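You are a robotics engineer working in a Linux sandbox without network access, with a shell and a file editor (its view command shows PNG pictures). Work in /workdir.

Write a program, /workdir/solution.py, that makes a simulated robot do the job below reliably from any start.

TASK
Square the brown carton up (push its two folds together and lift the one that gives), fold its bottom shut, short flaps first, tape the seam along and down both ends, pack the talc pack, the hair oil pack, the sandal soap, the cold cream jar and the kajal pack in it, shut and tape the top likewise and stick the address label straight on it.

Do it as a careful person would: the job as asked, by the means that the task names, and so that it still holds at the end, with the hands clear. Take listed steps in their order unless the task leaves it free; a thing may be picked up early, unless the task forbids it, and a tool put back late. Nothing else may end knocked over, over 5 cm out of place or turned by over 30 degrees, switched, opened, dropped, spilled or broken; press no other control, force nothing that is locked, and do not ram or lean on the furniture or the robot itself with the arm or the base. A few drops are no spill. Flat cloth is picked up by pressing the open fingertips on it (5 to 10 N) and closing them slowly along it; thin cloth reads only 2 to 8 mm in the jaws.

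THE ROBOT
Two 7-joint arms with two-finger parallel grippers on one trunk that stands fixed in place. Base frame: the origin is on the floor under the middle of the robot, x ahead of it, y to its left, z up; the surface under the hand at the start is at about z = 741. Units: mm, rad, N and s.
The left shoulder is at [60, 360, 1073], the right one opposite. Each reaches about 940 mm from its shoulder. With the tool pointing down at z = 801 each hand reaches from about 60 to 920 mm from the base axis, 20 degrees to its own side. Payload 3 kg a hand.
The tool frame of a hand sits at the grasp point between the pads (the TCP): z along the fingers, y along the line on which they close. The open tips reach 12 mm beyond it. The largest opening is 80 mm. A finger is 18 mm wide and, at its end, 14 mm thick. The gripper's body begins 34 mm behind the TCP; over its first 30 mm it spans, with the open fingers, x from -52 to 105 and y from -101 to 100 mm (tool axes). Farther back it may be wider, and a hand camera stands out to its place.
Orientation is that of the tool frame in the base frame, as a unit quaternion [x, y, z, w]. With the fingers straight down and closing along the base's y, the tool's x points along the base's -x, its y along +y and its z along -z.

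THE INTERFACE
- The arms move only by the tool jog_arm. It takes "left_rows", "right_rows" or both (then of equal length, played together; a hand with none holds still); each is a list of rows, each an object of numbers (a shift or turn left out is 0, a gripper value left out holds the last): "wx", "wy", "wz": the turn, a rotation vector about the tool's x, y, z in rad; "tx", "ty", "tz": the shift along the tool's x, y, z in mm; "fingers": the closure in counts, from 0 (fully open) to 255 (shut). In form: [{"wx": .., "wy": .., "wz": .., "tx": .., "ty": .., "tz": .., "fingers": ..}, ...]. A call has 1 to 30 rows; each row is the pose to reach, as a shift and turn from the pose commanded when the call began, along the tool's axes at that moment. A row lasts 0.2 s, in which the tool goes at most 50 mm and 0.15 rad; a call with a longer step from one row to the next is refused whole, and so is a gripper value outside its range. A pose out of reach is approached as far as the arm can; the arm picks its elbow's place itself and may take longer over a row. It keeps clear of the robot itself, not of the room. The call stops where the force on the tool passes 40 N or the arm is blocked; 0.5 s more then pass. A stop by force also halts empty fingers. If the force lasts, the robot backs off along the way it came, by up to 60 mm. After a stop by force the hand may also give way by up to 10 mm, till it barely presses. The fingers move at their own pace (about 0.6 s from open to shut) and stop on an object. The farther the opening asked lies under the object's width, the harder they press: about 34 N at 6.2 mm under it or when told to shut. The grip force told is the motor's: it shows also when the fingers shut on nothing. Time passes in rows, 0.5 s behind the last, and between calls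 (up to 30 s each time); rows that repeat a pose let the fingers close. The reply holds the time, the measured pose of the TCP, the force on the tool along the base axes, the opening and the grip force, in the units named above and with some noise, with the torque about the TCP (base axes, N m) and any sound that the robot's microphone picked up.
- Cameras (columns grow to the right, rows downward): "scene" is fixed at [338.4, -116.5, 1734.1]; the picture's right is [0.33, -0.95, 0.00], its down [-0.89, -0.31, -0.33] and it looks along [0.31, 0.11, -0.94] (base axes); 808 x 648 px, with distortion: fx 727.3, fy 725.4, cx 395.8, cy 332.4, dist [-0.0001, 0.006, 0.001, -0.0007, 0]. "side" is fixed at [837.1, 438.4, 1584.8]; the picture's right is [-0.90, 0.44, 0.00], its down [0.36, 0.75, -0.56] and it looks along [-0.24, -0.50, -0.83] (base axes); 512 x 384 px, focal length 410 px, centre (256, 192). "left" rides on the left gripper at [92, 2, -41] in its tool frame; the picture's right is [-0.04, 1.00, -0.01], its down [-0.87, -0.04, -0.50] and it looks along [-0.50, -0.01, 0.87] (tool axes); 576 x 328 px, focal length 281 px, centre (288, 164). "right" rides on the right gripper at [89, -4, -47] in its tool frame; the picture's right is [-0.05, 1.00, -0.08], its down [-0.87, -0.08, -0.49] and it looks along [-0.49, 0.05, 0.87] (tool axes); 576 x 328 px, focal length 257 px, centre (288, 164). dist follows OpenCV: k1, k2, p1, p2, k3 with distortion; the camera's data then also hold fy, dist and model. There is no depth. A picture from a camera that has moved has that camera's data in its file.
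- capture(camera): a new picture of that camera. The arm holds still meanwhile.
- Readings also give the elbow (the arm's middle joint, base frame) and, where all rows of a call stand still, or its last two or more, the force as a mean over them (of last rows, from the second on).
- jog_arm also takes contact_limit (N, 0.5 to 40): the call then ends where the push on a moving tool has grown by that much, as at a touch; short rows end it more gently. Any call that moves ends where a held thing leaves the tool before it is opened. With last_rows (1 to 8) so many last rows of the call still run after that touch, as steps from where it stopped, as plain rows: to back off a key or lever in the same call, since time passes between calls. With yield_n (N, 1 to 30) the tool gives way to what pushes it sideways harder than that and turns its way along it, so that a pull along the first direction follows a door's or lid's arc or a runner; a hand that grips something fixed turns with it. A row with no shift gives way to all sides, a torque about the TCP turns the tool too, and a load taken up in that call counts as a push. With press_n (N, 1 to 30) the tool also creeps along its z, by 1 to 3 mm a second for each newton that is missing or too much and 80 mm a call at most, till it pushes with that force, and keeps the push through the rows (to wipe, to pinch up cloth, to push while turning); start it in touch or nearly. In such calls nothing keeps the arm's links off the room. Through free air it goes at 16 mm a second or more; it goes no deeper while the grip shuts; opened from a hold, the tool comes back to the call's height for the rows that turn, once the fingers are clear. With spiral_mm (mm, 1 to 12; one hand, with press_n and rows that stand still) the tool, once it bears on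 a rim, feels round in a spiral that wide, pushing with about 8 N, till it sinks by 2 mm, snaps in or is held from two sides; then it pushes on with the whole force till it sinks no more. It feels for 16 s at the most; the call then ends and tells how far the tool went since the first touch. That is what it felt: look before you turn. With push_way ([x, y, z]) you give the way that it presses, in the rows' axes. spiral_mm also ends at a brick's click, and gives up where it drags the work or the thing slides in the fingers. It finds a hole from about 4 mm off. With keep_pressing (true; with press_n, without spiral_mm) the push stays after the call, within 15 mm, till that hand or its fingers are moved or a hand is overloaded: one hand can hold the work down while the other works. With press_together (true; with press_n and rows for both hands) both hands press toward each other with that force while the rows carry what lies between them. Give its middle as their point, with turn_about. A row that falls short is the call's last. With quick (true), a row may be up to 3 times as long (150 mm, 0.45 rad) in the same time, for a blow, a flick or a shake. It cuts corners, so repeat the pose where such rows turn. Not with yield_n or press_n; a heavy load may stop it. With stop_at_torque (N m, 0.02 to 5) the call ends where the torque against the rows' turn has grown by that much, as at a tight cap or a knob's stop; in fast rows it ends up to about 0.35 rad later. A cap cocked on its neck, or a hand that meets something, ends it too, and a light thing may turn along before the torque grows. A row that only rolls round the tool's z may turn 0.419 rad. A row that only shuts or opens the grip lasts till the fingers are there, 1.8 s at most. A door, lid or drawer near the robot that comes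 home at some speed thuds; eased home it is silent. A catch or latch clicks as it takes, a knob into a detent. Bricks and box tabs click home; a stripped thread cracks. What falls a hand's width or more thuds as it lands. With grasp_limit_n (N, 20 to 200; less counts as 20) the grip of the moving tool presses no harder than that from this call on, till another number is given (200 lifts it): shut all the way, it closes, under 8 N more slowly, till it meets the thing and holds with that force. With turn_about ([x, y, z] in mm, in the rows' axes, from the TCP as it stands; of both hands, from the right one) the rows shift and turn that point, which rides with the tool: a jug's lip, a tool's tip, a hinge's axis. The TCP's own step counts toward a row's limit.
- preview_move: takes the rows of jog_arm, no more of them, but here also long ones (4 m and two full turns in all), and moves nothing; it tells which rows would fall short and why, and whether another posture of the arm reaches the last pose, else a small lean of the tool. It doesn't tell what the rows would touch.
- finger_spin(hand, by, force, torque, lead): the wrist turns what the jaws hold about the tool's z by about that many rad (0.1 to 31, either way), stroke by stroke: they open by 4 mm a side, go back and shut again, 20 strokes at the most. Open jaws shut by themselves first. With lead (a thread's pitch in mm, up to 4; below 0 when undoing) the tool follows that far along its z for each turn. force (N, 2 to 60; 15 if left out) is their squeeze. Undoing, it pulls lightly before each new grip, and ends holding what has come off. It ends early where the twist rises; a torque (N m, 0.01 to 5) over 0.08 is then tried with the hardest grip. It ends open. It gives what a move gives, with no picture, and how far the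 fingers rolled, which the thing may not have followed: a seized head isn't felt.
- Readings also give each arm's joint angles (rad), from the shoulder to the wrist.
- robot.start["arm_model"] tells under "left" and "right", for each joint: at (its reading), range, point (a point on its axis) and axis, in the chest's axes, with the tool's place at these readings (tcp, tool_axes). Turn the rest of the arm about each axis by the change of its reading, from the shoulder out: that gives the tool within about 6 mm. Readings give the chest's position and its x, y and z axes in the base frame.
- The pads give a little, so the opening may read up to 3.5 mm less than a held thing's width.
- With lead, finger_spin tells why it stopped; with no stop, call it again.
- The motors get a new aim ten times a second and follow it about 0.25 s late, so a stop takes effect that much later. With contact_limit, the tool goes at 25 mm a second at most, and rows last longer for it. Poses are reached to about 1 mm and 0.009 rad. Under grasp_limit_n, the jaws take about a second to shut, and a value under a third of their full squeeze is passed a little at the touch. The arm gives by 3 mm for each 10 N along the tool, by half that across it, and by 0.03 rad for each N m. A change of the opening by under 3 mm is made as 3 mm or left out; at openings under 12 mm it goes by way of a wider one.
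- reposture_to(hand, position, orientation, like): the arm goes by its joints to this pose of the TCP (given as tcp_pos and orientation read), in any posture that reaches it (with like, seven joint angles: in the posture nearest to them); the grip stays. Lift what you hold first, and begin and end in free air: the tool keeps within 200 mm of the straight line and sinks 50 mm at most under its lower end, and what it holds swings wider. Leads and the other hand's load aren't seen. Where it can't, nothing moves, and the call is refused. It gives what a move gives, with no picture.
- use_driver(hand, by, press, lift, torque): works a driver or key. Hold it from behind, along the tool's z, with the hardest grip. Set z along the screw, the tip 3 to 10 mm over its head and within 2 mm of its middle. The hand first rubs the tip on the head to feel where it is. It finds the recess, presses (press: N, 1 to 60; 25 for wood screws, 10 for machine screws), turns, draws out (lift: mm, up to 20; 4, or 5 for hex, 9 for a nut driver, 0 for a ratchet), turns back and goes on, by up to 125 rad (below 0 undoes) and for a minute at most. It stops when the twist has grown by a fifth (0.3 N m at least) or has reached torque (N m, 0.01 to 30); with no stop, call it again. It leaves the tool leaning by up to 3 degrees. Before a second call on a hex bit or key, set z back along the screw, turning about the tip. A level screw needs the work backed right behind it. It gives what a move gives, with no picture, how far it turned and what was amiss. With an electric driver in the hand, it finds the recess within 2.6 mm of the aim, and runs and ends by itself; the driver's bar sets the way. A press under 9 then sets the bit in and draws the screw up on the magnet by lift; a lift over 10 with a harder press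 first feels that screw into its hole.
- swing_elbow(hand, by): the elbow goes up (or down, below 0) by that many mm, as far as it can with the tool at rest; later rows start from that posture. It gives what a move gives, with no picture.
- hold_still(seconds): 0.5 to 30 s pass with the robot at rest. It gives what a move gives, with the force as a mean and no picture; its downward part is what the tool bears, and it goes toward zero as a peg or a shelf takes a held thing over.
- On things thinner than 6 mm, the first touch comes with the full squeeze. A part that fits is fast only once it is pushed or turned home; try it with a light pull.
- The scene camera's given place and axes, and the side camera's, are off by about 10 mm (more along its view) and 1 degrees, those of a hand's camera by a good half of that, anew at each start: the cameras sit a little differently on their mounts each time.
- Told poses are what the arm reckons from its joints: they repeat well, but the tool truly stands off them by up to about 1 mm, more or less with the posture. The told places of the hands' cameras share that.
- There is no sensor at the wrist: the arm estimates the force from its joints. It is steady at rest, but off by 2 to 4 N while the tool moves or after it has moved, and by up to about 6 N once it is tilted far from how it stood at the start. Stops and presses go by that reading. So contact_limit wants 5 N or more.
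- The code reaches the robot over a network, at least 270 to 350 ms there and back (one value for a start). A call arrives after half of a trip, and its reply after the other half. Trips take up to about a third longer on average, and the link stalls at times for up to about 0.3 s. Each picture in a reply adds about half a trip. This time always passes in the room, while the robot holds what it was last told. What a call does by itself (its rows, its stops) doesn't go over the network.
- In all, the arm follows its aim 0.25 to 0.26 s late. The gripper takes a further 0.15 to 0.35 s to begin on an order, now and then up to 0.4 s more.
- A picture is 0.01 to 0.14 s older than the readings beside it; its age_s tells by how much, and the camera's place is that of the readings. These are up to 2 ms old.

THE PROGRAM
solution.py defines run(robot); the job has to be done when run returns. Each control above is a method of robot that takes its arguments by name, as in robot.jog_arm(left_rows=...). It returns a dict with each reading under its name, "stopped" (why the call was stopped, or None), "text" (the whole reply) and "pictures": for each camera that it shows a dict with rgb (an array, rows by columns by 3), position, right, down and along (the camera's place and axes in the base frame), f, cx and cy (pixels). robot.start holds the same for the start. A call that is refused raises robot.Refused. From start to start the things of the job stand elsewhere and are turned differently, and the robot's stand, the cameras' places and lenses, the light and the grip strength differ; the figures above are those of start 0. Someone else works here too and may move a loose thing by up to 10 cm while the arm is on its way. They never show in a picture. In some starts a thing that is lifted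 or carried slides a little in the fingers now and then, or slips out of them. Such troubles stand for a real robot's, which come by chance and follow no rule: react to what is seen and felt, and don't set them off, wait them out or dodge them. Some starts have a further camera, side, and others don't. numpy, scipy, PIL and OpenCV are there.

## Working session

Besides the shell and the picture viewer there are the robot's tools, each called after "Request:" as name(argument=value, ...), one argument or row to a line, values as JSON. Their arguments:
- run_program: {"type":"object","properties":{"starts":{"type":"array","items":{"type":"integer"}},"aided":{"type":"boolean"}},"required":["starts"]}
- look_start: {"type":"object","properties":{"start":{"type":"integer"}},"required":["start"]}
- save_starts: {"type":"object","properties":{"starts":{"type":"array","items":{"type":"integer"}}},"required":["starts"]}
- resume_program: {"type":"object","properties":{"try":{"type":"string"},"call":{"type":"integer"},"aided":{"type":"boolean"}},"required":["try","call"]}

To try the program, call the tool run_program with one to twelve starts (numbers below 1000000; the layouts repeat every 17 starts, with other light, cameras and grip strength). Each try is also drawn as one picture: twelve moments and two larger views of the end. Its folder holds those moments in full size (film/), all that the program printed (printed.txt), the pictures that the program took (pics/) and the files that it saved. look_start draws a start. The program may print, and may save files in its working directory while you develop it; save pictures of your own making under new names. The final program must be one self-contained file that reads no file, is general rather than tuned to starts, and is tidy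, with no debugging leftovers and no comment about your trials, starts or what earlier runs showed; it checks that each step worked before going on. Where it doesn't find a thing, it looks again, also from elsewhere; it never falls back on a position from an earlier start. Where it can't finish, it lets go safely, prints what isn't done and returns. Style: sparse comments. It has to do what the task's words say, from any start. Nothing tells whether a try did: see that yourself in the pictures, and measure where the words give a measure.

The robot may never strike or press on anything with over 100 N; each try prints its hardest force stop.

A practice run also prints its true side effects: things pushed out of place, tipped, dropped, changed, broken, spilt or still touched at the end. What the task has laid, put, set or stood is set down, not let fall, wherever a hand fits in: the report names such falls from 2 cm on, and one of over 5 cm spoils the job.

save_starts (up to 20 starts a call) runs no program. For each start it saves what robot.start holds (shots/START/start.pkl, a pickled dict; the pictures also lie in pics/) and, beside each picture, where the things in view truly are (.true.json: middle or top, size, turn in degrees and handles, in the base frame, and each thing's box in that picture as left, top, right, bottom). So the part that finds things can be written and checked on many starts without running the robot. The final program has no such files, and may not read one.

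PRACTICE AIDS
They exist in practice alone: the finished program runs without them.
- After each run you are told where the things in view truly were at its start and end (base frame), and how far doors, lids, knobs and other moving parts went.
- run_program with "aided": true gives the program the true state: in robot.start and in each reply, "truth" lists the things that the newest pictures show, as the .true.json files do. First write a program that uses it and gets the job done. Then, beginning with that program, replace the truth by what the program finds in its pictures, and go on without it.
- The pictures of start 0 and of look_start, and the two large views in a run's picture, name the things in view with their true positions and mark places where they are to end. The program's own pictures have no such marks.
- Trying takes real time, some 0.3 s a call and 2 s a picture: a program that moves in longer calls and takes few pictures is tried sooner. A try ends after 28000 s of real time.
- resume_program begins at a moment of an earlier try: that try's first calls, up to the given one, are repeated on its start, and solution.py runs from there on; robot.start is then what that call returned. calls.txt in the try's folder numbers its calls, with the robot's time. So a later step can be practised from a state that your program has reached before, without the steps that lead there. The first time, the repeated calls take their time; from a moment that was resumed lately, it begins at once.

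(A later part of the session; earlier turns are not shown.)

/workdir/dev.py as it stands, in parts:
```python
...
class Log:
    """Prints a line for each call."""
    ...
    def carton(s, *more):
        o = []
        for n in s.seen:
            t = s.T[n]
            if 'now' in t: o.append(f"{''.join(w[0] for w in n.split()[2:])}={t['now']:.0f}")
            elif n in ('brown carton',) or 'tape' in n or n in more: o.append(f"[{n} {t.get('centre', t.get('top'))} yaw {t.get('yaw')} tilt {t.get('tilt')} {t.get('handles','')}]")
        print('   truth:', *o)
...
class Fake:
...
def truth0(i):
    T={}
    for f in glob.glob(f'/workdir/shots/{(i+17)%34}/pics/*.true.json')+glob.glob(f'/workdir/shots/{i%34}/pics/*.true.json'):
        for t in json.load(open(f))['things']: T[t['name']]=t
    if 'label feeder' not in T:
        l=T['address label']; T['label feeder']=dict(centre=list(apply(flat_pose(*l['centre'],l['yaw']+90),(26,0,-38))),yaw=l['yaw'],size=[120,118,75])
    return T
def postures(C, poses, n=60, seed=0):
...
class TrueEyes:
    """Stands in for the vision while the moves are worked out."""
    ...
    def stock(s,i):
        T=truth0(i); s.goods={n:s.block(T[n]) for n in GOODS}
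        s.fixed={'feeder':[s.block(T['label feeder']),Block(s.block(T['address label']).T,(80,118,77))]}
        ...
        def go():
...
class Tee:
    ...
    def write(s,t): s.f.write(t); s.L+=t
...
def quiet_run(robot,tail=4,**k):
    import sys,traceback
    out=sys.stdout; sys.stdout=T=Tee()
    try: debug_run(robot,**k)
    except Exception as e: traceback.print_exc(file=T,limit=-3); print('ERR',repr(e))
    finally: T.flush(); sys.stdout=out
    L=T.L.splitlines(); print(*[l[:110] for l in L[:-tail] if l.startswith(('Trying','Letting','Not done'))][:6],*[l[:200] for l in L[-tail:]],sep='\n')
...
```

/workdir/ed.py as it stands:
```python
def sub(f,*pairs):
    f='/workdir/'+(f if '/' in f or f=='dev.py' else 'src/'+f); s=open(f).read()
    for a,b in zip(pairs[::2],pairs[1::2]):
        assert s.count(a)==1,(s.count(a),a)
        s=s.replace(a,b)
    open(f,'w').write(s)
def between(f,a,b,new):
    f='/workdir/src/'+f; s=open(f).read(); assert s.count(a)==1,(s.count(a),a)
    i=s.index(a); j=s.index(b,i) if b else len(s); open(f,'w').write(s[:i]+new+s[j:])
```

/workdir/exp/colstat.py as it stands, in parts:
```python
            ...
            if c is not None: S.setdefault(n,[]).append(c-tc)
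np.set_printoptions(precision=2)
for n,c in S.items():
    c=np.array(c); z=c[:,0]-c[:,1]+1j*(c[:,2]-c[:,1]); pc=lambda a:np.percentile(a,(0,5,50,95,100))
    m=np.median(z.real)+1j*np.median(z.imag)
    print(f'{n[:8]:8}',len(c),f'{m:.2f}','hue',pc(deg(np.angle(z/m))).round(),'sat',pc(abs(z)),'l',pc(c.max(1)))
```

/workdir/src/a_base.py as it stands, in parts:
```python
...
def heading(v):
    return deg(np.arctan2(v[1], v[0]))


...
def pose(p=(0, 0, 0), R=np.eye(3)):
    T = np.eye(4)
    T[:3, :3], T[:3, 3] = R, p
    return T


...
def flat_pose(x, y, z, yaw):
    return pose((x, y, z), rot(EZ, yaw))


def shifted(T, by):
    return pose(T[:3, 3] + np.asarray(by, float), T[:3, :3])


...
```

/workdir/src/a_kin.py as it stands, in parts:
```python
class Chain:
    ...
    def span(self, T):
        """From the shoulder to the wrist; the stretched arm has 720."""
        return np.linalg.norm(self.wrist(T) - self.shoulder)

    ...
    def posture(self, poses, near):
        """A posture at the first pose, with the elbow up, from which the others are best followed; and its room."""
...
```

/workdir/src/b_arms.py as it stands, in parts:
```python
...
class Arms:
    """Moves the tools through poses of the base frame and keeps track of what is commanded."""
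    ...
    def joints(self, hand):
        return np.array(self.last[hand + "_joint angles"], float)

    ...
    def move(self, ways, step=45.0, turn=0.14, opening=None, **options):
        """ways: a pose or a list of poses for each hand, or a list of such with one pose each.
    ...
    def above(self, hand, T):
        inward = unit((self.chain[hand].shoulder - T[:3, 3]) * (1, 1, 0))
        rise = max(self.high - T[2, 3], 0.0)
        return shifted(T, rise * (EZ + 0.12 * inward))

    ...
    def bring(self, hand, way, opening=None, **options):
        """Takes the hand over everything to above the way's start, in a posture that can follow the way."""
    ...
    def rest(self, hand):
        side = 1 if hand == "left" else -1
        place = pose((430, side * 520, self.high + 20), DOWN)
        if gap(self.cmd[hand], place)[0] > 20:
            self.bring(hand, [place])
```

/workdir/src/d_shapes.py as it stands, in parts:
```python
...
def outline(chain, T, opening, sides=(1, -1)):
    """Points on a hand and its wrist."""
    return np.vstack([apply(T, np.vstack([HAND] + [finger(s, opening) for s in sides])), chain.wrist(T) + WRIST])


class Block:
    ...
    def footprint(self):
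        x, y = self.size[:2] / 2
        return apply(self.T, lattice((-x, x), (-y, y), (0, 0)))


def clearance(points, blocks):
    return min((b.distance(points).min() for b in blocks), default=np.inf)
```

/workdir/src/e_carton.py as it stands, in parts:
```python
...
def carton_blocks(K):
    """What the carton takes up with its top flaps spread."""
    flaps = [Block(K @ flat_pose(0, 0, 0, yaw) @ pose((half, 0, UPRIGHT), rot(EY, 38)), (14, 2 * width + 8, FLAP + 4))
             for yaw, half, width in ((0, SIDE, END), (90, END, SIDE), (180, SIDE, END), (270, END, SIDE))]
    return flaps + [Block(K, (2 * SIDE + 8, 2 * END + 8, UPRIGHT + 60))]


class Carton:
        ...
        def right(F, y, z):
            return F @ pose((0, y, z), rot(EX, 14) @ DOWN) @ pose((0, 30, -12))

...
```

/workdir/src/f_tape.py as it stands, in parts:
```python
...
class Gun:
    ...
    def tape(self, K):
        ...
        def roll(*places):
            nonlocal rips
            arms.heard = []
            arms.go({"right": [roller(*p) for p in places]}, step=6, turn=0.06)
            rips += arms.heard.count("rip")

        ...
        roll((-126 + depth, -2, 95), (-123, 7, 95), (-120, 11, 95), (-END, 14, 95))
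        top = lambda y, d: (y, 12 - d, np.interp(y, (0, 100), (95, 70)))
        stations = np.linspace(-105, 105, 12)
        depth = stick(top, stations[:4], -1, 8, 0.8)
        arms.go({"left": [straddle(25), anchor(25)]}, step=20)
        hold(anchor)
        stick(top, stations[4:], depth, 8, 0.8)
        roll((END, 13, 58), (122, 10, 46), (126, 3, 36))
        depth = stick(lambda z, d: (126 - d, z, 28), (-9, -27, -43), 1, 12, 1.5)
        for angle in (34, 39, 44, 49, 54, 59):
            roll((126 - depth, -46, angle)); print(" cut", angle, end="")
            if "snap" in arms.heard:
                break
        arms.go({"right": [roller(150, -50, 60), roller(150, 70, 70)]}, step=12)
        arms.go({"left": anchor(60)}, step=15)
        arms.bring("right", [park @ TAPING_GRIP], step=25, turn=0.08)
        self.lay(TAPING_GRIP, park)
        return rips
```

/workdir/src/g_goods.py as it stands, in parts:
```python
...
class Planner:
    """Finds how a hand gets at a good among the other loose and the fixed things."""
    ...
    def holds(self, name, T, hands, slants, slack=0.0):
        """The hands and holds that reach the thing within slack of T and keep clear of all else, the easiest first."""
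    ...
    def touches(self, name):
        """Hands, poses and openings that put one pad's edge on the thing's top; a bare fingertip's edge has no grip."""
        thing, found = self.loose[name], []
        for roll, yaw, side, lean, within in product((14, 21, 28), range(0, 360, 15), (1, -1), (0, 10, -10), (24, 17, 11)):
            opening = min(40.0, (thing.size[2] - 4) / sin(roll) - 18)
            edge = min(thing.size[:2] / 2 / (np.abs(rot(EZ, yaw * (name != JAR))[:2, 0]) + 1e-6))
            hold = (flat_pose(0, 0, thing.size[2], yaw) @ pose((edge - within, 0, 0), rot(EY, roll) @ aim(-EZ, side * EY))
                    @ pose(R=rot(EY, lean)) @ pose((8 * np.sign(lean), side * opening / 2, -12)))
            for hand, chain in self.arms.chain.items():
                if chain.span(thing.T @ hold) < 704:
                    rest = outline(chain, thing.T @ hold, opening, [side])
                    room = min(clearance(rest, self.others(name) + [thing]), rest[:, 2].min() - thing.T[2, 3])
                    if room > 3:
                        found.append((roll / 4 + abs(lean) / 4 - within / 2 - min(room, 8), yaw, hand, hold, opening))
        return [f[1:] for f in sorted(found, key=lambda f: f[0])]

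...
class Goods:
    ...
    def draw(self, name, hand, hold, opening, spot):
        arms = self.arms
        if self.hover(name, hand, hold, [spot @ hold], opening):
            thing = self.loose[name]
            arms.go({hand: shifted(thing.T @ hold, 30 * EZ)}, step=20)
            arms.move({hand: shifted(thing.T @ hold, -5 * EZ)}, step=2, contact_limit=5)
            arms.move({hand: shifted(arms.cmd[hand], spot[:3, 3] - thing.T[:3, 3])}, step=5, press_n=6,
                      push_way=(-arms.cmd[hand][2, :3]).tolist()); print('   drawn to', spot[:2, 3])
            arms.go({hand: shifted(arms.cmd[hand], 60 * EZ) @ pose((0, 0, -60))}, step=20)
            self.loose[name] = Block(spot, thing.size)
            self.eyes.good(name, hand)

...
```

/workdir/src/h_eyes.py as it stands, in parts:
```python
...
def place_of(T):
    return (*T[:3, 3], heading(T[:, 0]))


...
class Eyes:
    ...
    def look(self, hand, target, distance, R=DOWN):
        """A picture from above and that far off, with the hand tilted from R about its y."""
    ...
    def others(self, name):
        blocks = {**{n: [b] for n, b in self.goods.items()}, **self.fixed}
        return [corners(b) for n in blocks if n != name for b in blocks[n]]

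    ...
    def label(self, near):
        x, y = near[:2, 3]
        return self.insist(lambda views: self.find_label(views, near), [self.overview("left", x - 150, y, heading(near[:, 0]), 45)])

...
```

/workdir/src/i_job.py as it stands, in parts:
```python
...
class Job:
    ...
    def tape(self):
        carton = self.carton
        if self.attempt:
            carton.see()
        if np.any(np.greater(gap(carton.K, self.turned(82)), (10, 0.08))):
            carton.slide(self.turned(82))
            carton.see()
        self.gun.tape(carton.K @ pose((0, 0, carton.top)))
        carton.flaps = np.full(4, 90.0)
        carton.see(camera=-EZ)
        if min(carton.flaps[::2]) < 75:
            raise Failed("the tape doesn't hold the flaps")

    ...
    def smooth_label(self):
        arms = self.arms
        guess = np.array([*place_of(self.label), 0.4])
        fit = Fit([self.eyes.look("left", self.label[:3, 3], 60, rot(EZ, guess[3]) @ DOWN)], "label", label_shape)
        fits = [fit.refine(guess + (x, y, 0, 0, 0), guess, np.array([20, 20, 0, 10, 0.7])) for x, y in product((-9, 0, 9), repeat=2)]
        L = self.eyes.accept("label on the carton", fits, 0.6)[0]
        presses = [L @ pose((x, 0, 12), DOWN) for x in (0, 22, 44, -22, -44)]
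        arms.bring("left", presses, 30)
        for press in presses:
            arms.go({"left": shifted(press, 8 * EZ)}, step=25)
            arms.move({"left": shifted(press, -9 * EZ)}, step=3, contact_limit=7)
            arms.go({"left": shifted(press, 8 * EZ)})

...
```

```bash
cd /workdir && python - <<'E'
from ed import *
sub('i_job.py','''        guess = np.array([*place_of(self.label), 0.4])
        fit = Fit([self.eyes.look("left", self.label[:3, 3], 60, rot(EZ, guess[3]) @ DOWN)], "label", label_shape)''','''        guess = np.array([*place_of(self.label), 0.4])
        arms.rest("left")
        fit = Fit([self.eyes.look("right", self.label[:3, 3], 60, rot(EZ, guess[3]) @ DOWN)], "label", label_shape)''',
'''        arms.bring("left", presses, 30)
        for press in presses:
            arms.go({"left": shifted(press, 8 * EZ)}, step=25)
            arms.move({"left": shifted(press, -9 * EZ)}, step=3, contact_limit=7)
            arms.go({"left": shifted(press, 8 * EZ)})''','''        arms.bring("right", presses, 30)
        for press in presses:
            arms.go({"right": shifted(press, 8 * EZ)}, step=25)
            arms.move({"right": shifted(press, -9 * EZ)}, step=3, contact_limit=7)
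            arms.go({"right": shifted(press, 8 * EZ)})''',
'if min(carton.flaps[::2]) < 75:','if min(carton.flaps[::2]) < 65:')
sub('f_tape.py','(-9, -27, -43), 1, 12, 1.5)','(-9, -26, -41), 1, 12, 1.5)','roll((126 - depth, -46, angle))','roll((126 - depth, -42, angle))')
E
cat > solution.py <<'E'
import sys; sys.path.insert(0,'/workdir')
from dev import *
def run(robot): quiet_run(robot,14,state='/workdir/runs/082_start13/state19.pkl')
E
cat exp/full.py
```

```text
import sys; sys.path.insert(0,'/workdir')
from dev import *
def run(robot): quiet_run(robot,1)
```

Request:
resume_program(
  try="082_start13",
  call=547,
  aided=true,
)

```text
start 13: the program ran to its end; ended at 1350 s after 34 calls; force stops 0; side effects: none; picture: runs/083_start13/film.png
truly, at the start (base frame, mm): brown carton middle [754.0, -189.0, 735.0], turned -78.0 degrees; talc pack middle [846.0, -1.0, 747.0], turned -8.0 degrees; brown carton inside top [713.0, -198.0, 811.0], turned -78.0 degrees; hair oil pack middle [584.0, 14.0, 750.0], turned 125.0 degrees; sandal soap middle [597.0, 115.0, 746.0], turned 62.0 degrees; cold cream jar middle [683.0, 210.0, 751.0], turned -65.0 degrees; kajal pack middle [746.0, -17.0, 742.0], turned -84.0 degrees; address label middle [827.0, 122.0, 808.0], turned -84.0 degrees; brown carton front bottom flap middle [670.0, -207.0, 735.0], turned to 0.0 degrees (shut 90.0, open 0.0); brown carton left bottom flap middle [666.0, -172.0, 741.0], turned to 0.0 degrees (shut 90.0, open 0.0); brown carton back bottom flap middle [701.0, -353.0, 744.0], turned to 0.0 degrees (shut 90.0, open 0.0); brown carton right bottom flap middle [712.0, -387.0, 737.0], turned to -0.0 degrees (shut 90.0, open 0.0); label feeder middle [853.0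, 125.0, 770.0], turned -84.0 degrees; brown carton left wall middle [747.0, -155.0, 741.0], turned to 2.0 degrees (shut 90.0, open 0.0); brown carton back wall middle [785.0, -336.0, 744.0], turned to 178.0 degrees (shut 90.0, open 0.0); brown carton left top flap middle [828.0, -138.0, 741.0], turned to 0.0 degrees (shut 90.0, open 0.0)
truly, at the end (base frame, mm): brown carton middle [665.0, -202.0, 783.0], turned -9.0 degrees; talc pack middle [722.0, -282.0, 754.0], turned 84.0 degrees; brown carton inside top [653.0, -278.0, 741.0], turned -9.0 degrees; hair oil pack middle [584.0, -262.0, 757.0], turned -97.0 degrees; sandal soap middle [648.0, -268.0, 749.0], turned 81.0 degrees; cold cream jar middle [646.0, -266.0, 780.0], turned -24.0 degrees; kajal pack middle [712.0, -281.0, 778.0], turned 81.0 degrees; address label middle [662.0, -247.0, 833.0], turned -99.0 degrees; brown carton left top flap middle [580.0, -267.0, 827.0], turned to 89.9 degrees (shut 90.0, open 0.0); brown carton back top flap middle [647.0, -317.0, 831.0], turned to 90.2 degrees (shut 90.0, open 0.0); brown carton back wall middle [642.0, -354.0, 783.0], turned to 90.2 degrees (shut 90.0, open 0.0); brown carton left wall middle [543.0, -261.0, 783.0], turned to 89.8 degrees (shut 90.0, open 0.0); brown carton front top flap middle [659.0, -240.0, 831.0], turned to 90.2 degrees (shut 90.0, open 0.0); brown carton left bottom flap middle [580.0, -267.0, 738.0], turned to 89.7 degrees (shut 90.0, open 0.0); brown carton right top flap middle [726.0, -290.0, 827.0], turned to 89.9 degrees (shut 90.0, open 0.0); brown carton back bottom flap middle [647.0, -317.0, 735.0], turned to 90.0 degrees (shut 90.0, open 0.0)
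truly, parts that move: brown carton front bottom flap turns from 90 (shut) to 0 (open) degrees: 0 at the start, 0 to 90.3 on the way, 90 at the end; brown carton left bottom flap turns from 90 (shut) to 0 (open) degrees: 0 at the start, 0 to 101.1 on the way, 89.7 at the end; brown carton back bottom flap turns from 90 (shut) to 0 (open) degrees: 0 at the start, 0 to 90.3 on the way, 90 at the end; brown carton right bottom flap turns from 90 (shut) to 0 (open) degrees: -0 at the start, -0 to 100.4 on the way, 89.7 at the end; brown carton left wall turns from 90 (shut) to 0 (open) degrees: 2 at the start, 2 to 132.2 on the way, 89.8 at the end; brown carton back wall turns from 90 (shut) to 0 (open) degrees: 178 at the start, 47.8 to 178 on the way, 90.2 at the end; brown carton left top flap turns from 90 (shut) to 0 (open) degrees: 0 at the start, -33.7 to 106.4 on the way, 89.9 at the end; brown carton front top flap turns from 90 (shut) to 0 (open) degrees: 0 at the start, -34.7 to 90.3 on the way, 90.2 at the end
== 19 press the label down [547] 1285s real 0
   [551] see label on the carton 661 -249 -8 [0] q100 e(0.3 -0.5 -0.4)
  [554] 1301.4 jog_arm  R [ 661.4 -247.9  845.6] F[-0.1 -0.6  1.9] w30.0 STOP stopped in row 6 (right hand): touch
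  [557] 1305.6 jog_arm  R [ 683.2 -252.1  845.8] F[ 0.1 -0.3  1.9] w30.0 STOP stopped in row 5 (right hand): touch
  [560] 1309.7 jog_arm  R [ 704.6 -254.8  845.6] F[0. 0. 1.] w30.0 STOP stopped in row 6 (right hand): touch
  [563] 1314.3 jog_arm  R [ 639.6 -245.6  845.6] F[0.  0.5 1.7] w30.0 STOP stopped in row 6 (right hand): touch
  [566] 1318.7 jog_arm  R [ 617.6 -241.6  845.4] F[0.1 0.9 2.3] w30.0 STOP stopped in row 6 (right hand): touch
== 20 put the tape gun back [567] 1320s real 22
   [570] see tape gun 651 -691 5 [0] q95 e(-0.2 -1.5 0.4)
  [577] 1341.3 jog_arm  R [ 824.5 -667.7  763.9] F[-1.2  1.1  0.5] w22.0 STOP stopped in row 5 (right hand): touch
The parcel is packed, taped and labelled.
END 1350.3 40
```

View /workdir/runs/083_start13/film.png

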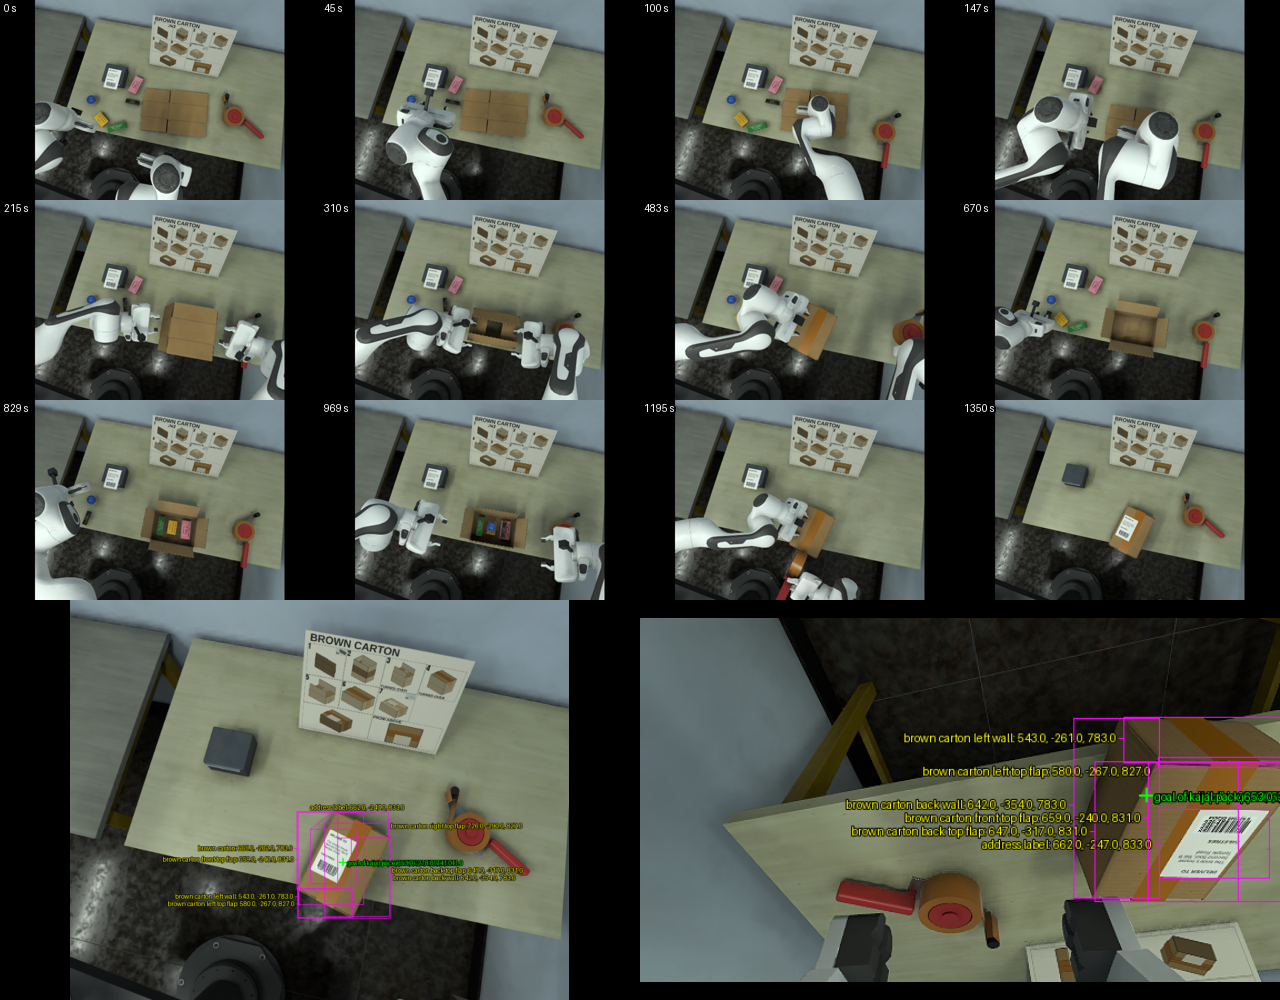

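```bash
cd /workdir && ls runs/083_start13/film runs/082_start13/pics | head -50 && python - <<'E'
import cv2,glob,numpy as np
f=sorted(glob.glob('runs/082_start13/pics/*right.png'))
im=cv2.imread(f[2]); a=cv2.resize(im,None,fx=2,fy=2,interpolation=cv2.INTER_CUBIC)
cv2.imwrite('v/a.png',a)
E
```

```text
runs/082_start13/pics:
000_left.json
000_left.png
000_right.json
000_right.png
000_scene.json
000_scene.png
000_side.json
000_side.png
007_left.json
007_left.png
011_left.json
011_left.png
015_left.json
015_left.png
017_left.json
017_left.png
020_left.json
020_left.png
025_right.json
025_right.png
027_right.json
027_right.png
031_right.json
031_right.png
035_right.json
035_right.png
037_right.json
037_right.png
040_right.json
040_right.png
044_right.json
044_right.png
060_right.json
060_right.png
069_right.json
069_right.png
073_right.json
073_right.png
088_right.json
088_right.png
113_left.json
113_left.png
117_right.json
117_right.png
133_left.json
133_left.png
136_right.json
136_right.png
168_left.json
```

View /workdir/v/a.png

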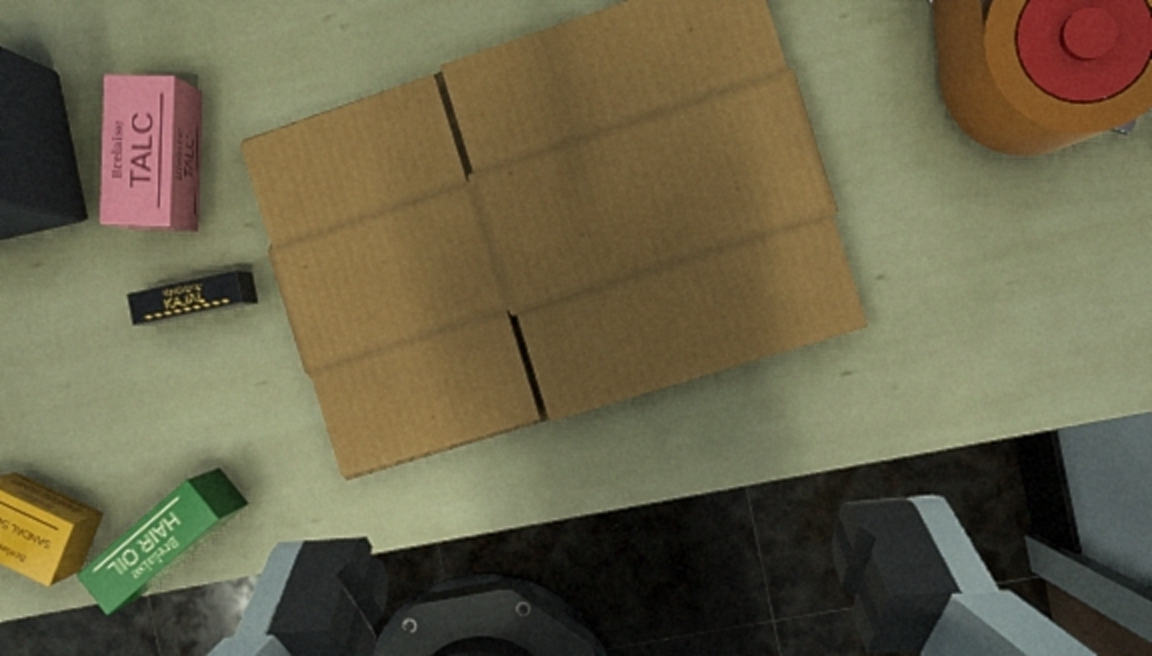

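```bash
cd /workdir && python - <<'E'
import cv2,glob,numpy as np
im=cv2.imread('runs/082_start13/pics/000_scene.png')[40:260,360:670]; a=cv2.resize(im,None,fx=3,fy=3,interpolation=cv2.INTER_CUBIC)
cv2.imwrite('v/a.png',a)
E
```

```text
(no output)
```

View /workdir/v/a.png

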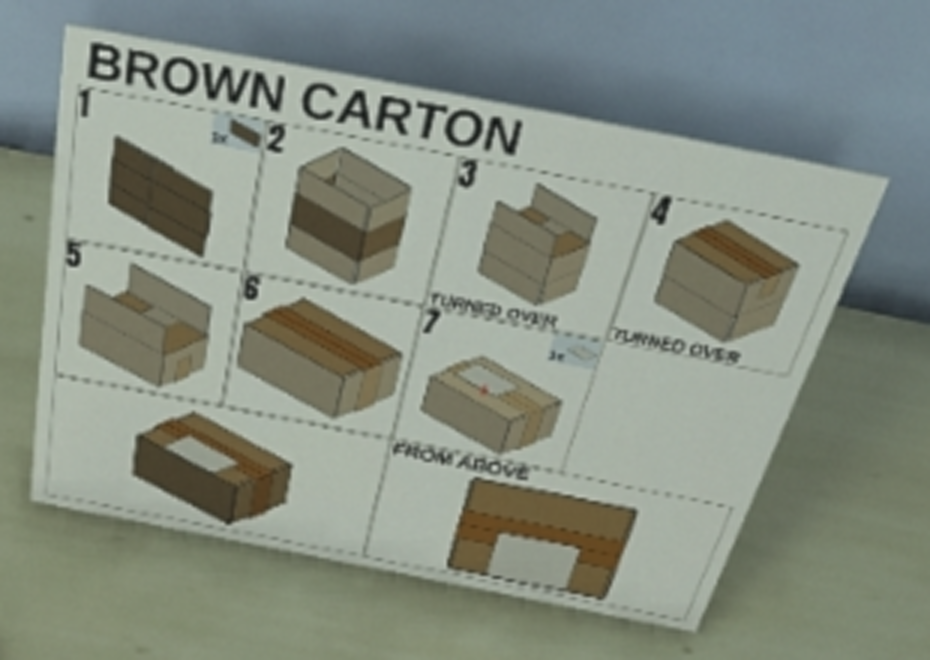

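```bash
cd /workdir && nproc && python - <<'E'
from ed import *
sub('g_goods.py','product((14, 21, 28), range(0, 360, 15), (1, -1), (0, 10, -10), (24, 17, 11))','product(range(14, 57, 7), range(0, 360, 15), (1, -1), (0, 10, -10), (24, 17, 11, 7))',
'''            arms.move({hand: shifted(thing.T @ hold, -5 * EZ)}, step=2, contact_limit=5)
            arms.move({hand: shifted(arms.cmd[hand], spot[:3, 3] - thing.T[:3, 3])}, step=5, press_n=6,
                      push_way=(-arms.cmd[hand][2, :3]).tolist()); print('   drawn to', spot[:2, 3])
''','''            if arms.move({hand: shifted(thing.T @ hold, -7 * EZ)}, step=2, contact_limit=5):
                arms.move({hand: shifted(arms.cmd[hand], spot[:3, 3] - thing.T[:3, 3])}, step=5, press_n=6,
                          push_way=(-arms.cmd[hand][2, :3]).tolist()); print('   drawn to', spot[:2, 3])
''')
E
export OMP_NUM_THREADS=1 OPENBLAS_NUM_THREADS=1
for r in 'range(0,17,4)' 'range(1,17,4)' 'range(2,17,4)' 'range(3,17,4)'; do python exp/plansim.py "$r" v & done 2>&1 | sort -n; wait
```

```text
2
0 0 | || ok Dl:oil>773,-1(t14) ok ok ok ok 4s
1 1 | Sl:sandal>700,40 Dr:talc>829,-75(t21) Dr:talc>804,-100(t14) Sr:talc>600,100 || ok Dl:oil>787,-26(t14) Sl:oil>760,-60 ok ok ok ok 21s
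2 2 | || Dl:talc>854,145(t14) Sl:talc>760,80 ok ok Sl:sandal>560,300 ok Sl:cream>560,300 ok Dl:kajal>590,206(t14) ok 13s
3 3 | Sl:kajal>580,0 Dr:talc>760,-43(t28) Dl:sandal>750,71(t14) Sl:talc>660,220 || ok Sl:oil>640,160 ok ok ok ok 56s
4 4 | || Dl:talc>830,139(t28) Sl:talc>780,20 ok ok Sl:sandal>600,200 ok Sl:cream>640,240 ok ok 8s
5 5 | || Dl:talc>823,147(t14) Sl:talc>760,40 ok Sl:oil>700,160 ok Sl:sandal>560,140 ok Sl:cream>540,320 ok Sl:kajal>600,240 ok 12s
6 6 | Sr:talc>620,20 Sr:kajal>600,260 || ok ok ok ok ok 5s
7 7 | || Sl:talc>760,-40 ok ok Sl:sandal>620,260 ok Sl:cream>700,180 ok ok 5s
8 8 | Sl:talc>680,20 Sl:oil>580,240 || ok ok ok Sl:cream>660,200 ok Sr:kajal>760,-60 ok 6s
9 9 Sr:cream>660,100 | Sr:talc>620,180 Dr:sandal>788,-15(t21) Sr:sandal>760,40 || ok ok ok ok Sl:kajal>680,200 ok 13s
10 10 | Sl:oil>740,40 Sr:sandal>600,160 Dr:kajal>821,-32(t28) Sr:kajal>600,260 || ok ok ok ok ok 8s
11 11 | || Sl:talc>640,200 ok ok Dl:sandal>696,90(t14) ok Sl:cream>700,180 ok Dl:kajal>731,57(t17) Sl:kajal>740,60 ok 6s
12 12 | || Sl:talc>640,240 ok ok Sl:kajal>660,140 FAIL no hand gets at the sandal soap 48s [910. 117.]172 [893. 224.]-87
13 13 | Sl:oil>600,20 Sl:kajal>700,80 || Dl:talc>736,-1(t17) ok ok ok ok ok 7s
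14 14 | Sl:oil>620,220 Dr:talc>854,-85(t14) Sr:talc>660,20 Dr:sandal>780,-30(t14) Sl:sandal>780,260 || ok ok Sl:sandal>640,240 ok ok Dl:kajal>632,216(t14) Sl:kajal>640,220 ok 22s
15 15 Sr:kajal>620,160 | Sl:oil>700,20 || Dl:talc>756,-62(t23) Sl:talc>780,-60 ok ok Sl:sandal>640,240 ok ok ok 5s
16 16 | || Sl:oil>580,40 Sl:talc>780,60 ok ok Sl:sandal>640,100 ok ok ok 4s
```

```bash
cd /workdir && cat > exp/p12.py <<'E'
import sys; sys.path.insert(0,'/workdir')
from dev import *
i=12
r=Log(Fake(i%17),2); A=Arms(r); E=TrueEyes(A); T=truth0(i%17); E.table=T['talc pack']['foot_top_z'][0]; E.stock(i%17); A.high=E.table+315
E.on_table=lambda Q:True
for n,b in E.goods.items(): print(n,b.T[:3,3],round(heading(b.T[:,0])),b.size)
for b in E.fixed['feeder']: print(b.T[:3,3],round(heading(b.T[:,0])),b.size)
for n in (TALC,OIL,KAJAL): E.goods.pop(n)
P=Planner(A,E.on_table,E.goods,E.fixed)
print(clearance(E.goods[SOAP].footprint(),E.fixed['feeder']))
for c in (0,1):
    if c: E.fixed['carton']=carton_blocks(flat_pose(680,-280,E.table,8))
    print(P.holds(SOAP,E.goods[SOAP].T,HANDS,SHIFTING))
    t=P.touches(SOAP); print(len(t),[(y,h[0],round(deg(np.arccos(-H[2,2]))),round(o)) for y,h,H,o in t[:40]])
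E
python exp/p12.py; python - <<'E'
import cv2
im=cv2.imread('/workdir/shots/12/pics/000_scene.png'); cv2.imwrite('/workdir/v/a.png',im)
E
```

```text
talc pack [668. 250. 744.] -72 [100.  50.  29.]
hair oil pack [639.  86. 744.] 152 [103.  34.  34.]
sandal soap [910. 117. 744.] 172 [74. 48. 26.]
cold cream jar [918. 342. 744.] -66 [54. 54. 34.]
kajal pack [754. 139. 744.] 89 [81. 23. 19.]
[893.  224.4 744. ] -87 [120. 118.  75.]
[867. 223. 744.] -87 [ 80. 118.  77.]
17.486191570755324
[]
9 [(30, 'l', 23, 40), (30, 'l', 30, 29), (30, 'l', 23, 40), (30, 'l', 28, 29), (30, 'l', 23, 40), (30, 'l', 30, 29), (15, 'l', 30, 29), (30, 'l', 30, 29), (15, 'l', 30, 29)]
[]
9 [(30, 'l', 23, 40), (30, 'l', 30, 29), (30, 'l', 23, 40), (30, 'l', 28, 29), (30, 'l', 23, 40), (30, 'l', 30, 29), (15, 'l', 30, 29), (30, 'l', 30, 29), (15, 'l', 30, 29)]
```

View /workdir/v/a.png

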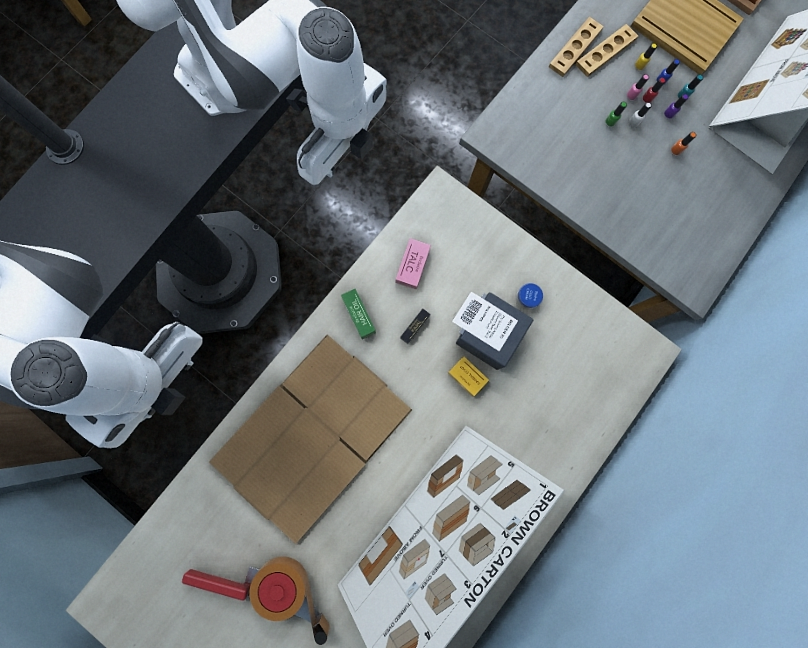

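```bash
cd /workdir && cat >> exp/p12.py <<'E'
thing=E.goods[SOAP]; others=P.others(SOAP)
for course in (180,195,210,225,240,255):
  for d in (35,65,95,125,155):
    way=[shifted(thing.T,u*rot(EZ,course)[:,0]) for u in np.linspace(0,d,6)]
    cl=[min(clearance(outline(A.chain[h],T@H,o),others) for T in way) for y,h,H,o in t]
    k=int(np.argmax(cl)); y,h,H,o=t[k]
    print(course,d,len(P.holds(SOAP,way[-1],HANDS,SHIFTING,9)),round(max(cl)),y,round(A.chain[h].posture([A.above(h,way[0]@H),way[0]@H,way[-1]@H],A.joints(h))[1],2),round(A.chain[h].span(way[0]@H)),round(A.chain[h].span(way[-1]@H)),end=' | ')
  print()
for y,h,H,o in t:
    q,r=A.chain[h].posture([thing.T@H],A.joints(h)); print(y,q.round(2),round(r,2),(thing.T@H)[:3,0].round(2))
E
python exp/p12.py | tail -15
```

```text
180 35 0 17 30 0 702 671 | 180 65 0 17 30 0 702 644 | 180 95 0 17 30 0 702 617 | 180 125 1 17 30 0 702 590 | 180 155 11 17 30 0 702 564 | 
195 35 0 17 30 0 702 675 | 195 65 0 17 30 0 702 652 | 195 95 0 17 30 0 702 630 | 195 125 1 17 30 0 702 608 | 195 155 14 17 30 0 702 587 | 
210 35 0 17 30 0 702 681 | 210 65 0 17 30 0 702 665 | 210 95 1 17 30 0 702 648 | 210 125 4 17 30 0 702 633 | 210 155 8 17 30 0 702 619 | 
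225 35 0 17 30 0 702 689 | 225 65 0 17 30 0 702 679 | 225 95 0 17 30 0 702 670 | 225 125 3 17 30 0 702 663 | 225 155 6 16 30 0 702 656 | 
240 35 0 17 30 0 702 698 | 240 65 0 17 30 0 702 696 | 240 95 0 17 30 0 702 694 | 240 125 0 15 30 0 696 684 | 240 155 0 12 30 0 697 685 | 
255 35 0 17 30 0 702 707 | 255 65 0 17 30 0 702 712 | 255 95 0 17 30 0 702 719 | 255 125 0 15 30 0 696 716 | 255 155 0 5 30 -3.63 704 730 | 
30 [ 0.6  1.4 -0.6  0.9  0.6  0.6  2.1] 0 [ 0.3 -0.9  0.2]
30 [ 0.7  1.4 -0.7  0.9  0.7  0.5  2.1] 0 [ 0.3 -0.9  0.1]
30 [ 0.6  1.3 -0.5  0.9  0.6  0.6  2.1] 0 [ 0.3 -0.9  0.2]
30 [ 0.3  1.3  0.1  0.9 -0.7  0.7 -3.5] 0 [ 0.4 -0.9  0. ]
30 [ 0.6  1.3 -0.5  0.9  0.6  0.6  2.1] 0 [ 0.3 -0.9  0.2]
30 [ 0.7  1.4 -0.6  1.   0.6  0.5  2.1] 0 [ 0.3 -0.9  0.1]
15 [ 0.8  1.4 -0.8  0.9  0.5  0.7  2.1] 0 [ 0.2 -1.  -0.1]
30 [ 0.7  1.4 -0.6  1.   0.6  0.5  2.1] 0 [ 0.3 -0.9  0.1]
15 [ 0.7  1.4 -0.8  0.9  0.5  0.7  2.1] 0 [ 0.2 -1.  -0.1]
```

```bash
cd /workdir && python - <<'E'
s=open('exp/p12.py').read(); s=s[:s.index('for course in')]
s+='''
np.set_printoptions(precision=2)
C=A.chain['left']; print(C.low,C.high)
for y,h,H,o in t:
    o_=postures(C,[thing.T@H],30); print(y,[(round(a[0],2),a[1]) for a in o_[:1]])
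'''
open('exp/p12.py','w').write(s)
E
python exp/p12.py | tail -10
```

```text
[-2.86 -1.73 -2.86  0.55 -2.86 -0.58 -3.65] [2.86 1.73 2.86 3.04 2.86 3.12 2.08]
30 [(0, array([-2.37, -1.56,  2.08,  0.81,  1.22,  0.81,  1.94]))]
30 [(0, array([-2.32, -1.56,  2.12,  0.89,  1.16,  0.65,  1.94]))]
30 [(0, array([-2.33, -1.55,  2.07,  0.87,  1.24,  0.81,  1.92]))]
30 [(np.float64(0.01), array([ 0.05,  1.4 ,  0.69,  0.83, -1.31,  0.89, -3.44]))]
30 [(0, array([-2.31, -1.54,  2.08,  0.9 ,  1.25,  0.8 ,  1.91]))]
30 [(0, array([-2.3 , -1.54,  2.12,  0.93,  1.18,  0.64,  1.93]))]
15 [(0, array([-2.29, -1.56,  2.05,  0.91,  0.92,  0.76,  1.93]))]
30 [(np.float64(0.02), array([-0.05,  1.38,  0.73,  0.95, -1.33,  0.69, -3.43]))]
15 [(0, array([-2.31, -1.58,  2.04,  0.87,  0.92,  0.78,  1.94]))]
```

```bash
cd /workdir && python - <<'E'
s=open('exp/p12.py').read(); s=s[:s.index('for c in (0,1)')]
s+='''
np.set_printoptions(precision=2)
thing=E.goods[SOAP]; others=P.others(SOAP); C=A.chain['left']
for roll, yaw, side, lean, within in product((14,21,28,33), range(-30, 91, 15), (1, -1), (0, 10, -10,20,-20,30,-30), (17, 11)):
    opening = min(40.0, (thing.size[2] - 4) / sin(roll) - 18)
    edge = min(thing.size[:2] / 2 / (np.abs(rot(EZ, yaw)[:2, 0]) + 1e-6))
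    hold = (flat_pose(0, 0, thing.size[2], yaw) @ pose((edge - within, 0, 0), rot(EY, roll) @ aim(-EZ, side * EY)) @ pose(R=rot(EY, lean)) @ pose((8 * np.sign(lean), side * opening / 2, -12)))
    T=thing.T@hold
    if C.span(T)<712:
        rest=outline(C,T,opening,[side]); room=min(clearance(rest,others+[thing]),rest[:,2].min()-thing.T[2,3])
        if room>1:
            q,r=C.posture([T],A.joints('left'))
            if r>0: print(roll,yaw,side,lean,within,round(C.span(T)),round(room),round(r,2),q)
'''
open('exp/p12.py','w').write(s)
E
python exp/p12.py | tail -n +9
```

```text
14 30 1 20 17 700 3 0.09 [ 0.62  1.38 -0.64  0.86  1.05  0.73  1.79]
14 30 1 20 11 696 3 0.11 [ 0.64  1.35 -0.64  0.92  1.05  0.71  1.77]
21 -15 1 -30 17 701 2 0.17 [ 0.76  1.46 -0.85  0.91  0.38  0.66  1.7 ]
21 -15 -1 20 17 697 1 0.37 [ 0.3   1.25  0.    0.95 -0.56  0.62 -1.2 ]
21 -15 -1 30 17 701 2 0.34 [ 0.4   1.28 -0.12  0.89 -0.64  0.71 -1.05]
21 0 1 -10 11 698 1 0.21 [ 0.73  1.42 -0.82  0.92  0.74  0.73  1.6 ]
21 0 1 -20 11 707 6 0.07 [ 0.75  1.51 -0.93  0.82  0.61  0.83  1.8 ]
21 0 -1 20 11 707 6 0.29 [ 0.48  1.31 -0.29  0.84 -0.23  0.77 -1.06]
21 30 1 20 17 690 1 0.16 [ 0.69  1.37 -0.65  0.97  1.09  0.57  1.72]
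21 30 1 20 11 685 2 0.17 [ 0.7   1.35 -0.65  1.01  1.1   0.55  1.7 ]
21 45 1 20 17 705 6 0.05 [ 0.05  1.42  0.59  0.8  -0.99  0.62 -3.4 ]
21 45 1 20 11 702 6 0.08 [ 0.04  1.4   0.59  0.84 -1.01  0.6  -3.37]
21 45 1 30 17 692 3 0.07 [-0.06  1.42  0.64  0.93 -1.07  0.39 -3.38]
21 45 1 30 11 689 6 0.1 [-0.06  1.4   0.63  0.96 -1.09  0.38 -3.35]
21 60 1 30 17 705 6 0.25 [ 0.21  1.37  0.18  0.83 -0.66  0.38 -3.16]
21 60 1 30 11 703 6 0.26 [ 0.22  1.35  0.17  0.86 -0.67  0.37 -3.14]
21 60 -1 -30 17 705 6 0.26 [ 0.33  1.35 -0.03  0.87 -0.31  0.33 -0.17]
21 60 -1 -30 11 703 6 0.28 [ 0.34  1.34 -0.04  0.89 -0.32  0.32 -0.15]
28 -15 1 -30 11 687 3 0.14 [ 0.85  1.49 -0.93  1.05  0.55  0.5   1.68]
28 -15 -1 20 17 688 4 0.39 [ 0.19  1.24  0.15  1.   -0.88  0.52 -0.98]
28 -15 -1 20 11 682 4 0.4 [ 0.18  1.21  0.16  1.05 -0.92  0.5  -0.95]
28 -15 -1 30 17 693 3 0.36 [ 0.31  1.26  0.02  0.95 -0.95  0.63 -0.82]
28 -15 -1 30 11 687 3 0.4 [ 0.31  1.23  0.01  1.01 -0.97  0.61 -0.79]
28 0 1 -20 17 703 5 0.04 [ 0.79  1.54 -0.99  0.87  0.68  0.69  1.83]
28 0 1 -20 11 697 5 0.06 [ 0.83  1.52 -0.99  0.94  0.7   0.67  1.81]
28 0 -1 20 17 703 6 0.33 [ 0.39  1.29 -0.12  0.88 -0.57  0.67 -0.84]
28 0 -1 20 11 697 6 0.37 [ 0.4   1.26 -0.12  0.95 -0.59  0.64 -0.82]
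28 0 -1 30 11 711 3 0.23 [ 0.59  1.39 -0.47  0.78 -0.29  0.8  -0.85]
28 30 1 20 17 685 1 0.2 [ 0.72  1.39 -0.67  1.    1.12  0.43  1.67]
28 30 1 20 11 681 2 0.22 [ 0.74  1.37 -0.66  1.03  1.13  0.41  1.66]
28 45 1 20 17 702 5 0.18 [ 0.06  1.4   0.53  0.82 -1.14  0.56 -3.26]
28 45 1 20 11 699 6 0.21 [ 0.06  1.38  0.52  0.86 -1.16  0.55 -3.23]
28 45 1 30 17 691 3 0.22 [-0.01  1.4   0.54  0.92 -1.21  0.33 -3.23]
28 45 1 30 11 688 3 0.25 [-0.01  1.38  0.53  0.95 -1.23  0.32 -3.19]
28 60 1 30 17 704 3 0.25 [ 0.39  1.36 -0.16  0.87 -0.4   0.29 -3.18]
28 60 1 30 11 702 3 0.27 [ 0.4   1.35 -0.17  0.89 -0.41  0.28 -3.17]
28 60 -1 -30 17 704 3 0.25 [ 0.38  1.36 -0.14  0.86 -0.44  0.3  -0.03]
28 60 -1 -30 11 702 3 0.27 [ 0.39  1.35 -0.15  0.89 -0.44  0.29 -0.01]
33 30 1 0 17 704 2 0.05 [ 0.13  1.38  0.48  0.8  -1.2   0.79 -3.4 ]
33 30 1 0 11 700 3 0.08 [ 0.13  1.35  0.48  0.85 -1.21  0.78 -3.37]
33 30 1 10 17 693 1 0.06 [ 0.05  1.35  0.51  0.92 -1.23  0.58 -3.39]
33 30 1 10 11 689 1 0.09 [ 0.05  1.32  0.5   0.96 -1.24  0.57 -3.36]
```

```bash
cd /workdir && python - <<'E'
from ed import *
sub('g_goods.py','product(range(14, 57, 7), range(0, 360, 15), (1, -1), (0, 10, -10), (24, 17, 11, 7))','product((14, 21, 28), range(0, 360, 15), (1, -1), (0, 10, -10, 20, -20), (24, 17, 11))','roll / 4 + abs(lean) / 4 - within','roll / 4 + lean ** 2 / 40 - within')
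E
cp exp/full.py solution.py
export OMP_NUM_THREADS=1 OPENBLAS_NUM_THREADS=1
python exp/plansim.py "[12,3,1]" v
nohup python exp/plansim.py 'range(17,187)' > v/sim1.txt 2>&1 &
```

```text
12 12 | || Sl:talc>640,240 ok ok Dl:sandal>832,39(t34) Sl:sandal>780,40 ok Dl:cream>888,360(t17) Sl:cream>680,200 ok Sl:kajal>740,120 ok 5s
3 3 | Sl:kajal>580,0 Dr:talc>760,-43(t28) Dl:sandal>750,71(t14) Sl:talc>660,220 || ok Sl:oil>640,160 ok ok ok ok 28s
1 1 | Sl:sandal>700,40 Dr:talc>829,-75(t23) Dr:talc>804,-100(t14) Sr:talc>600,100 || ok Dl:oil>787,-26(t14) Sl:oil>760,-60 ok ok ok ok 8s
```

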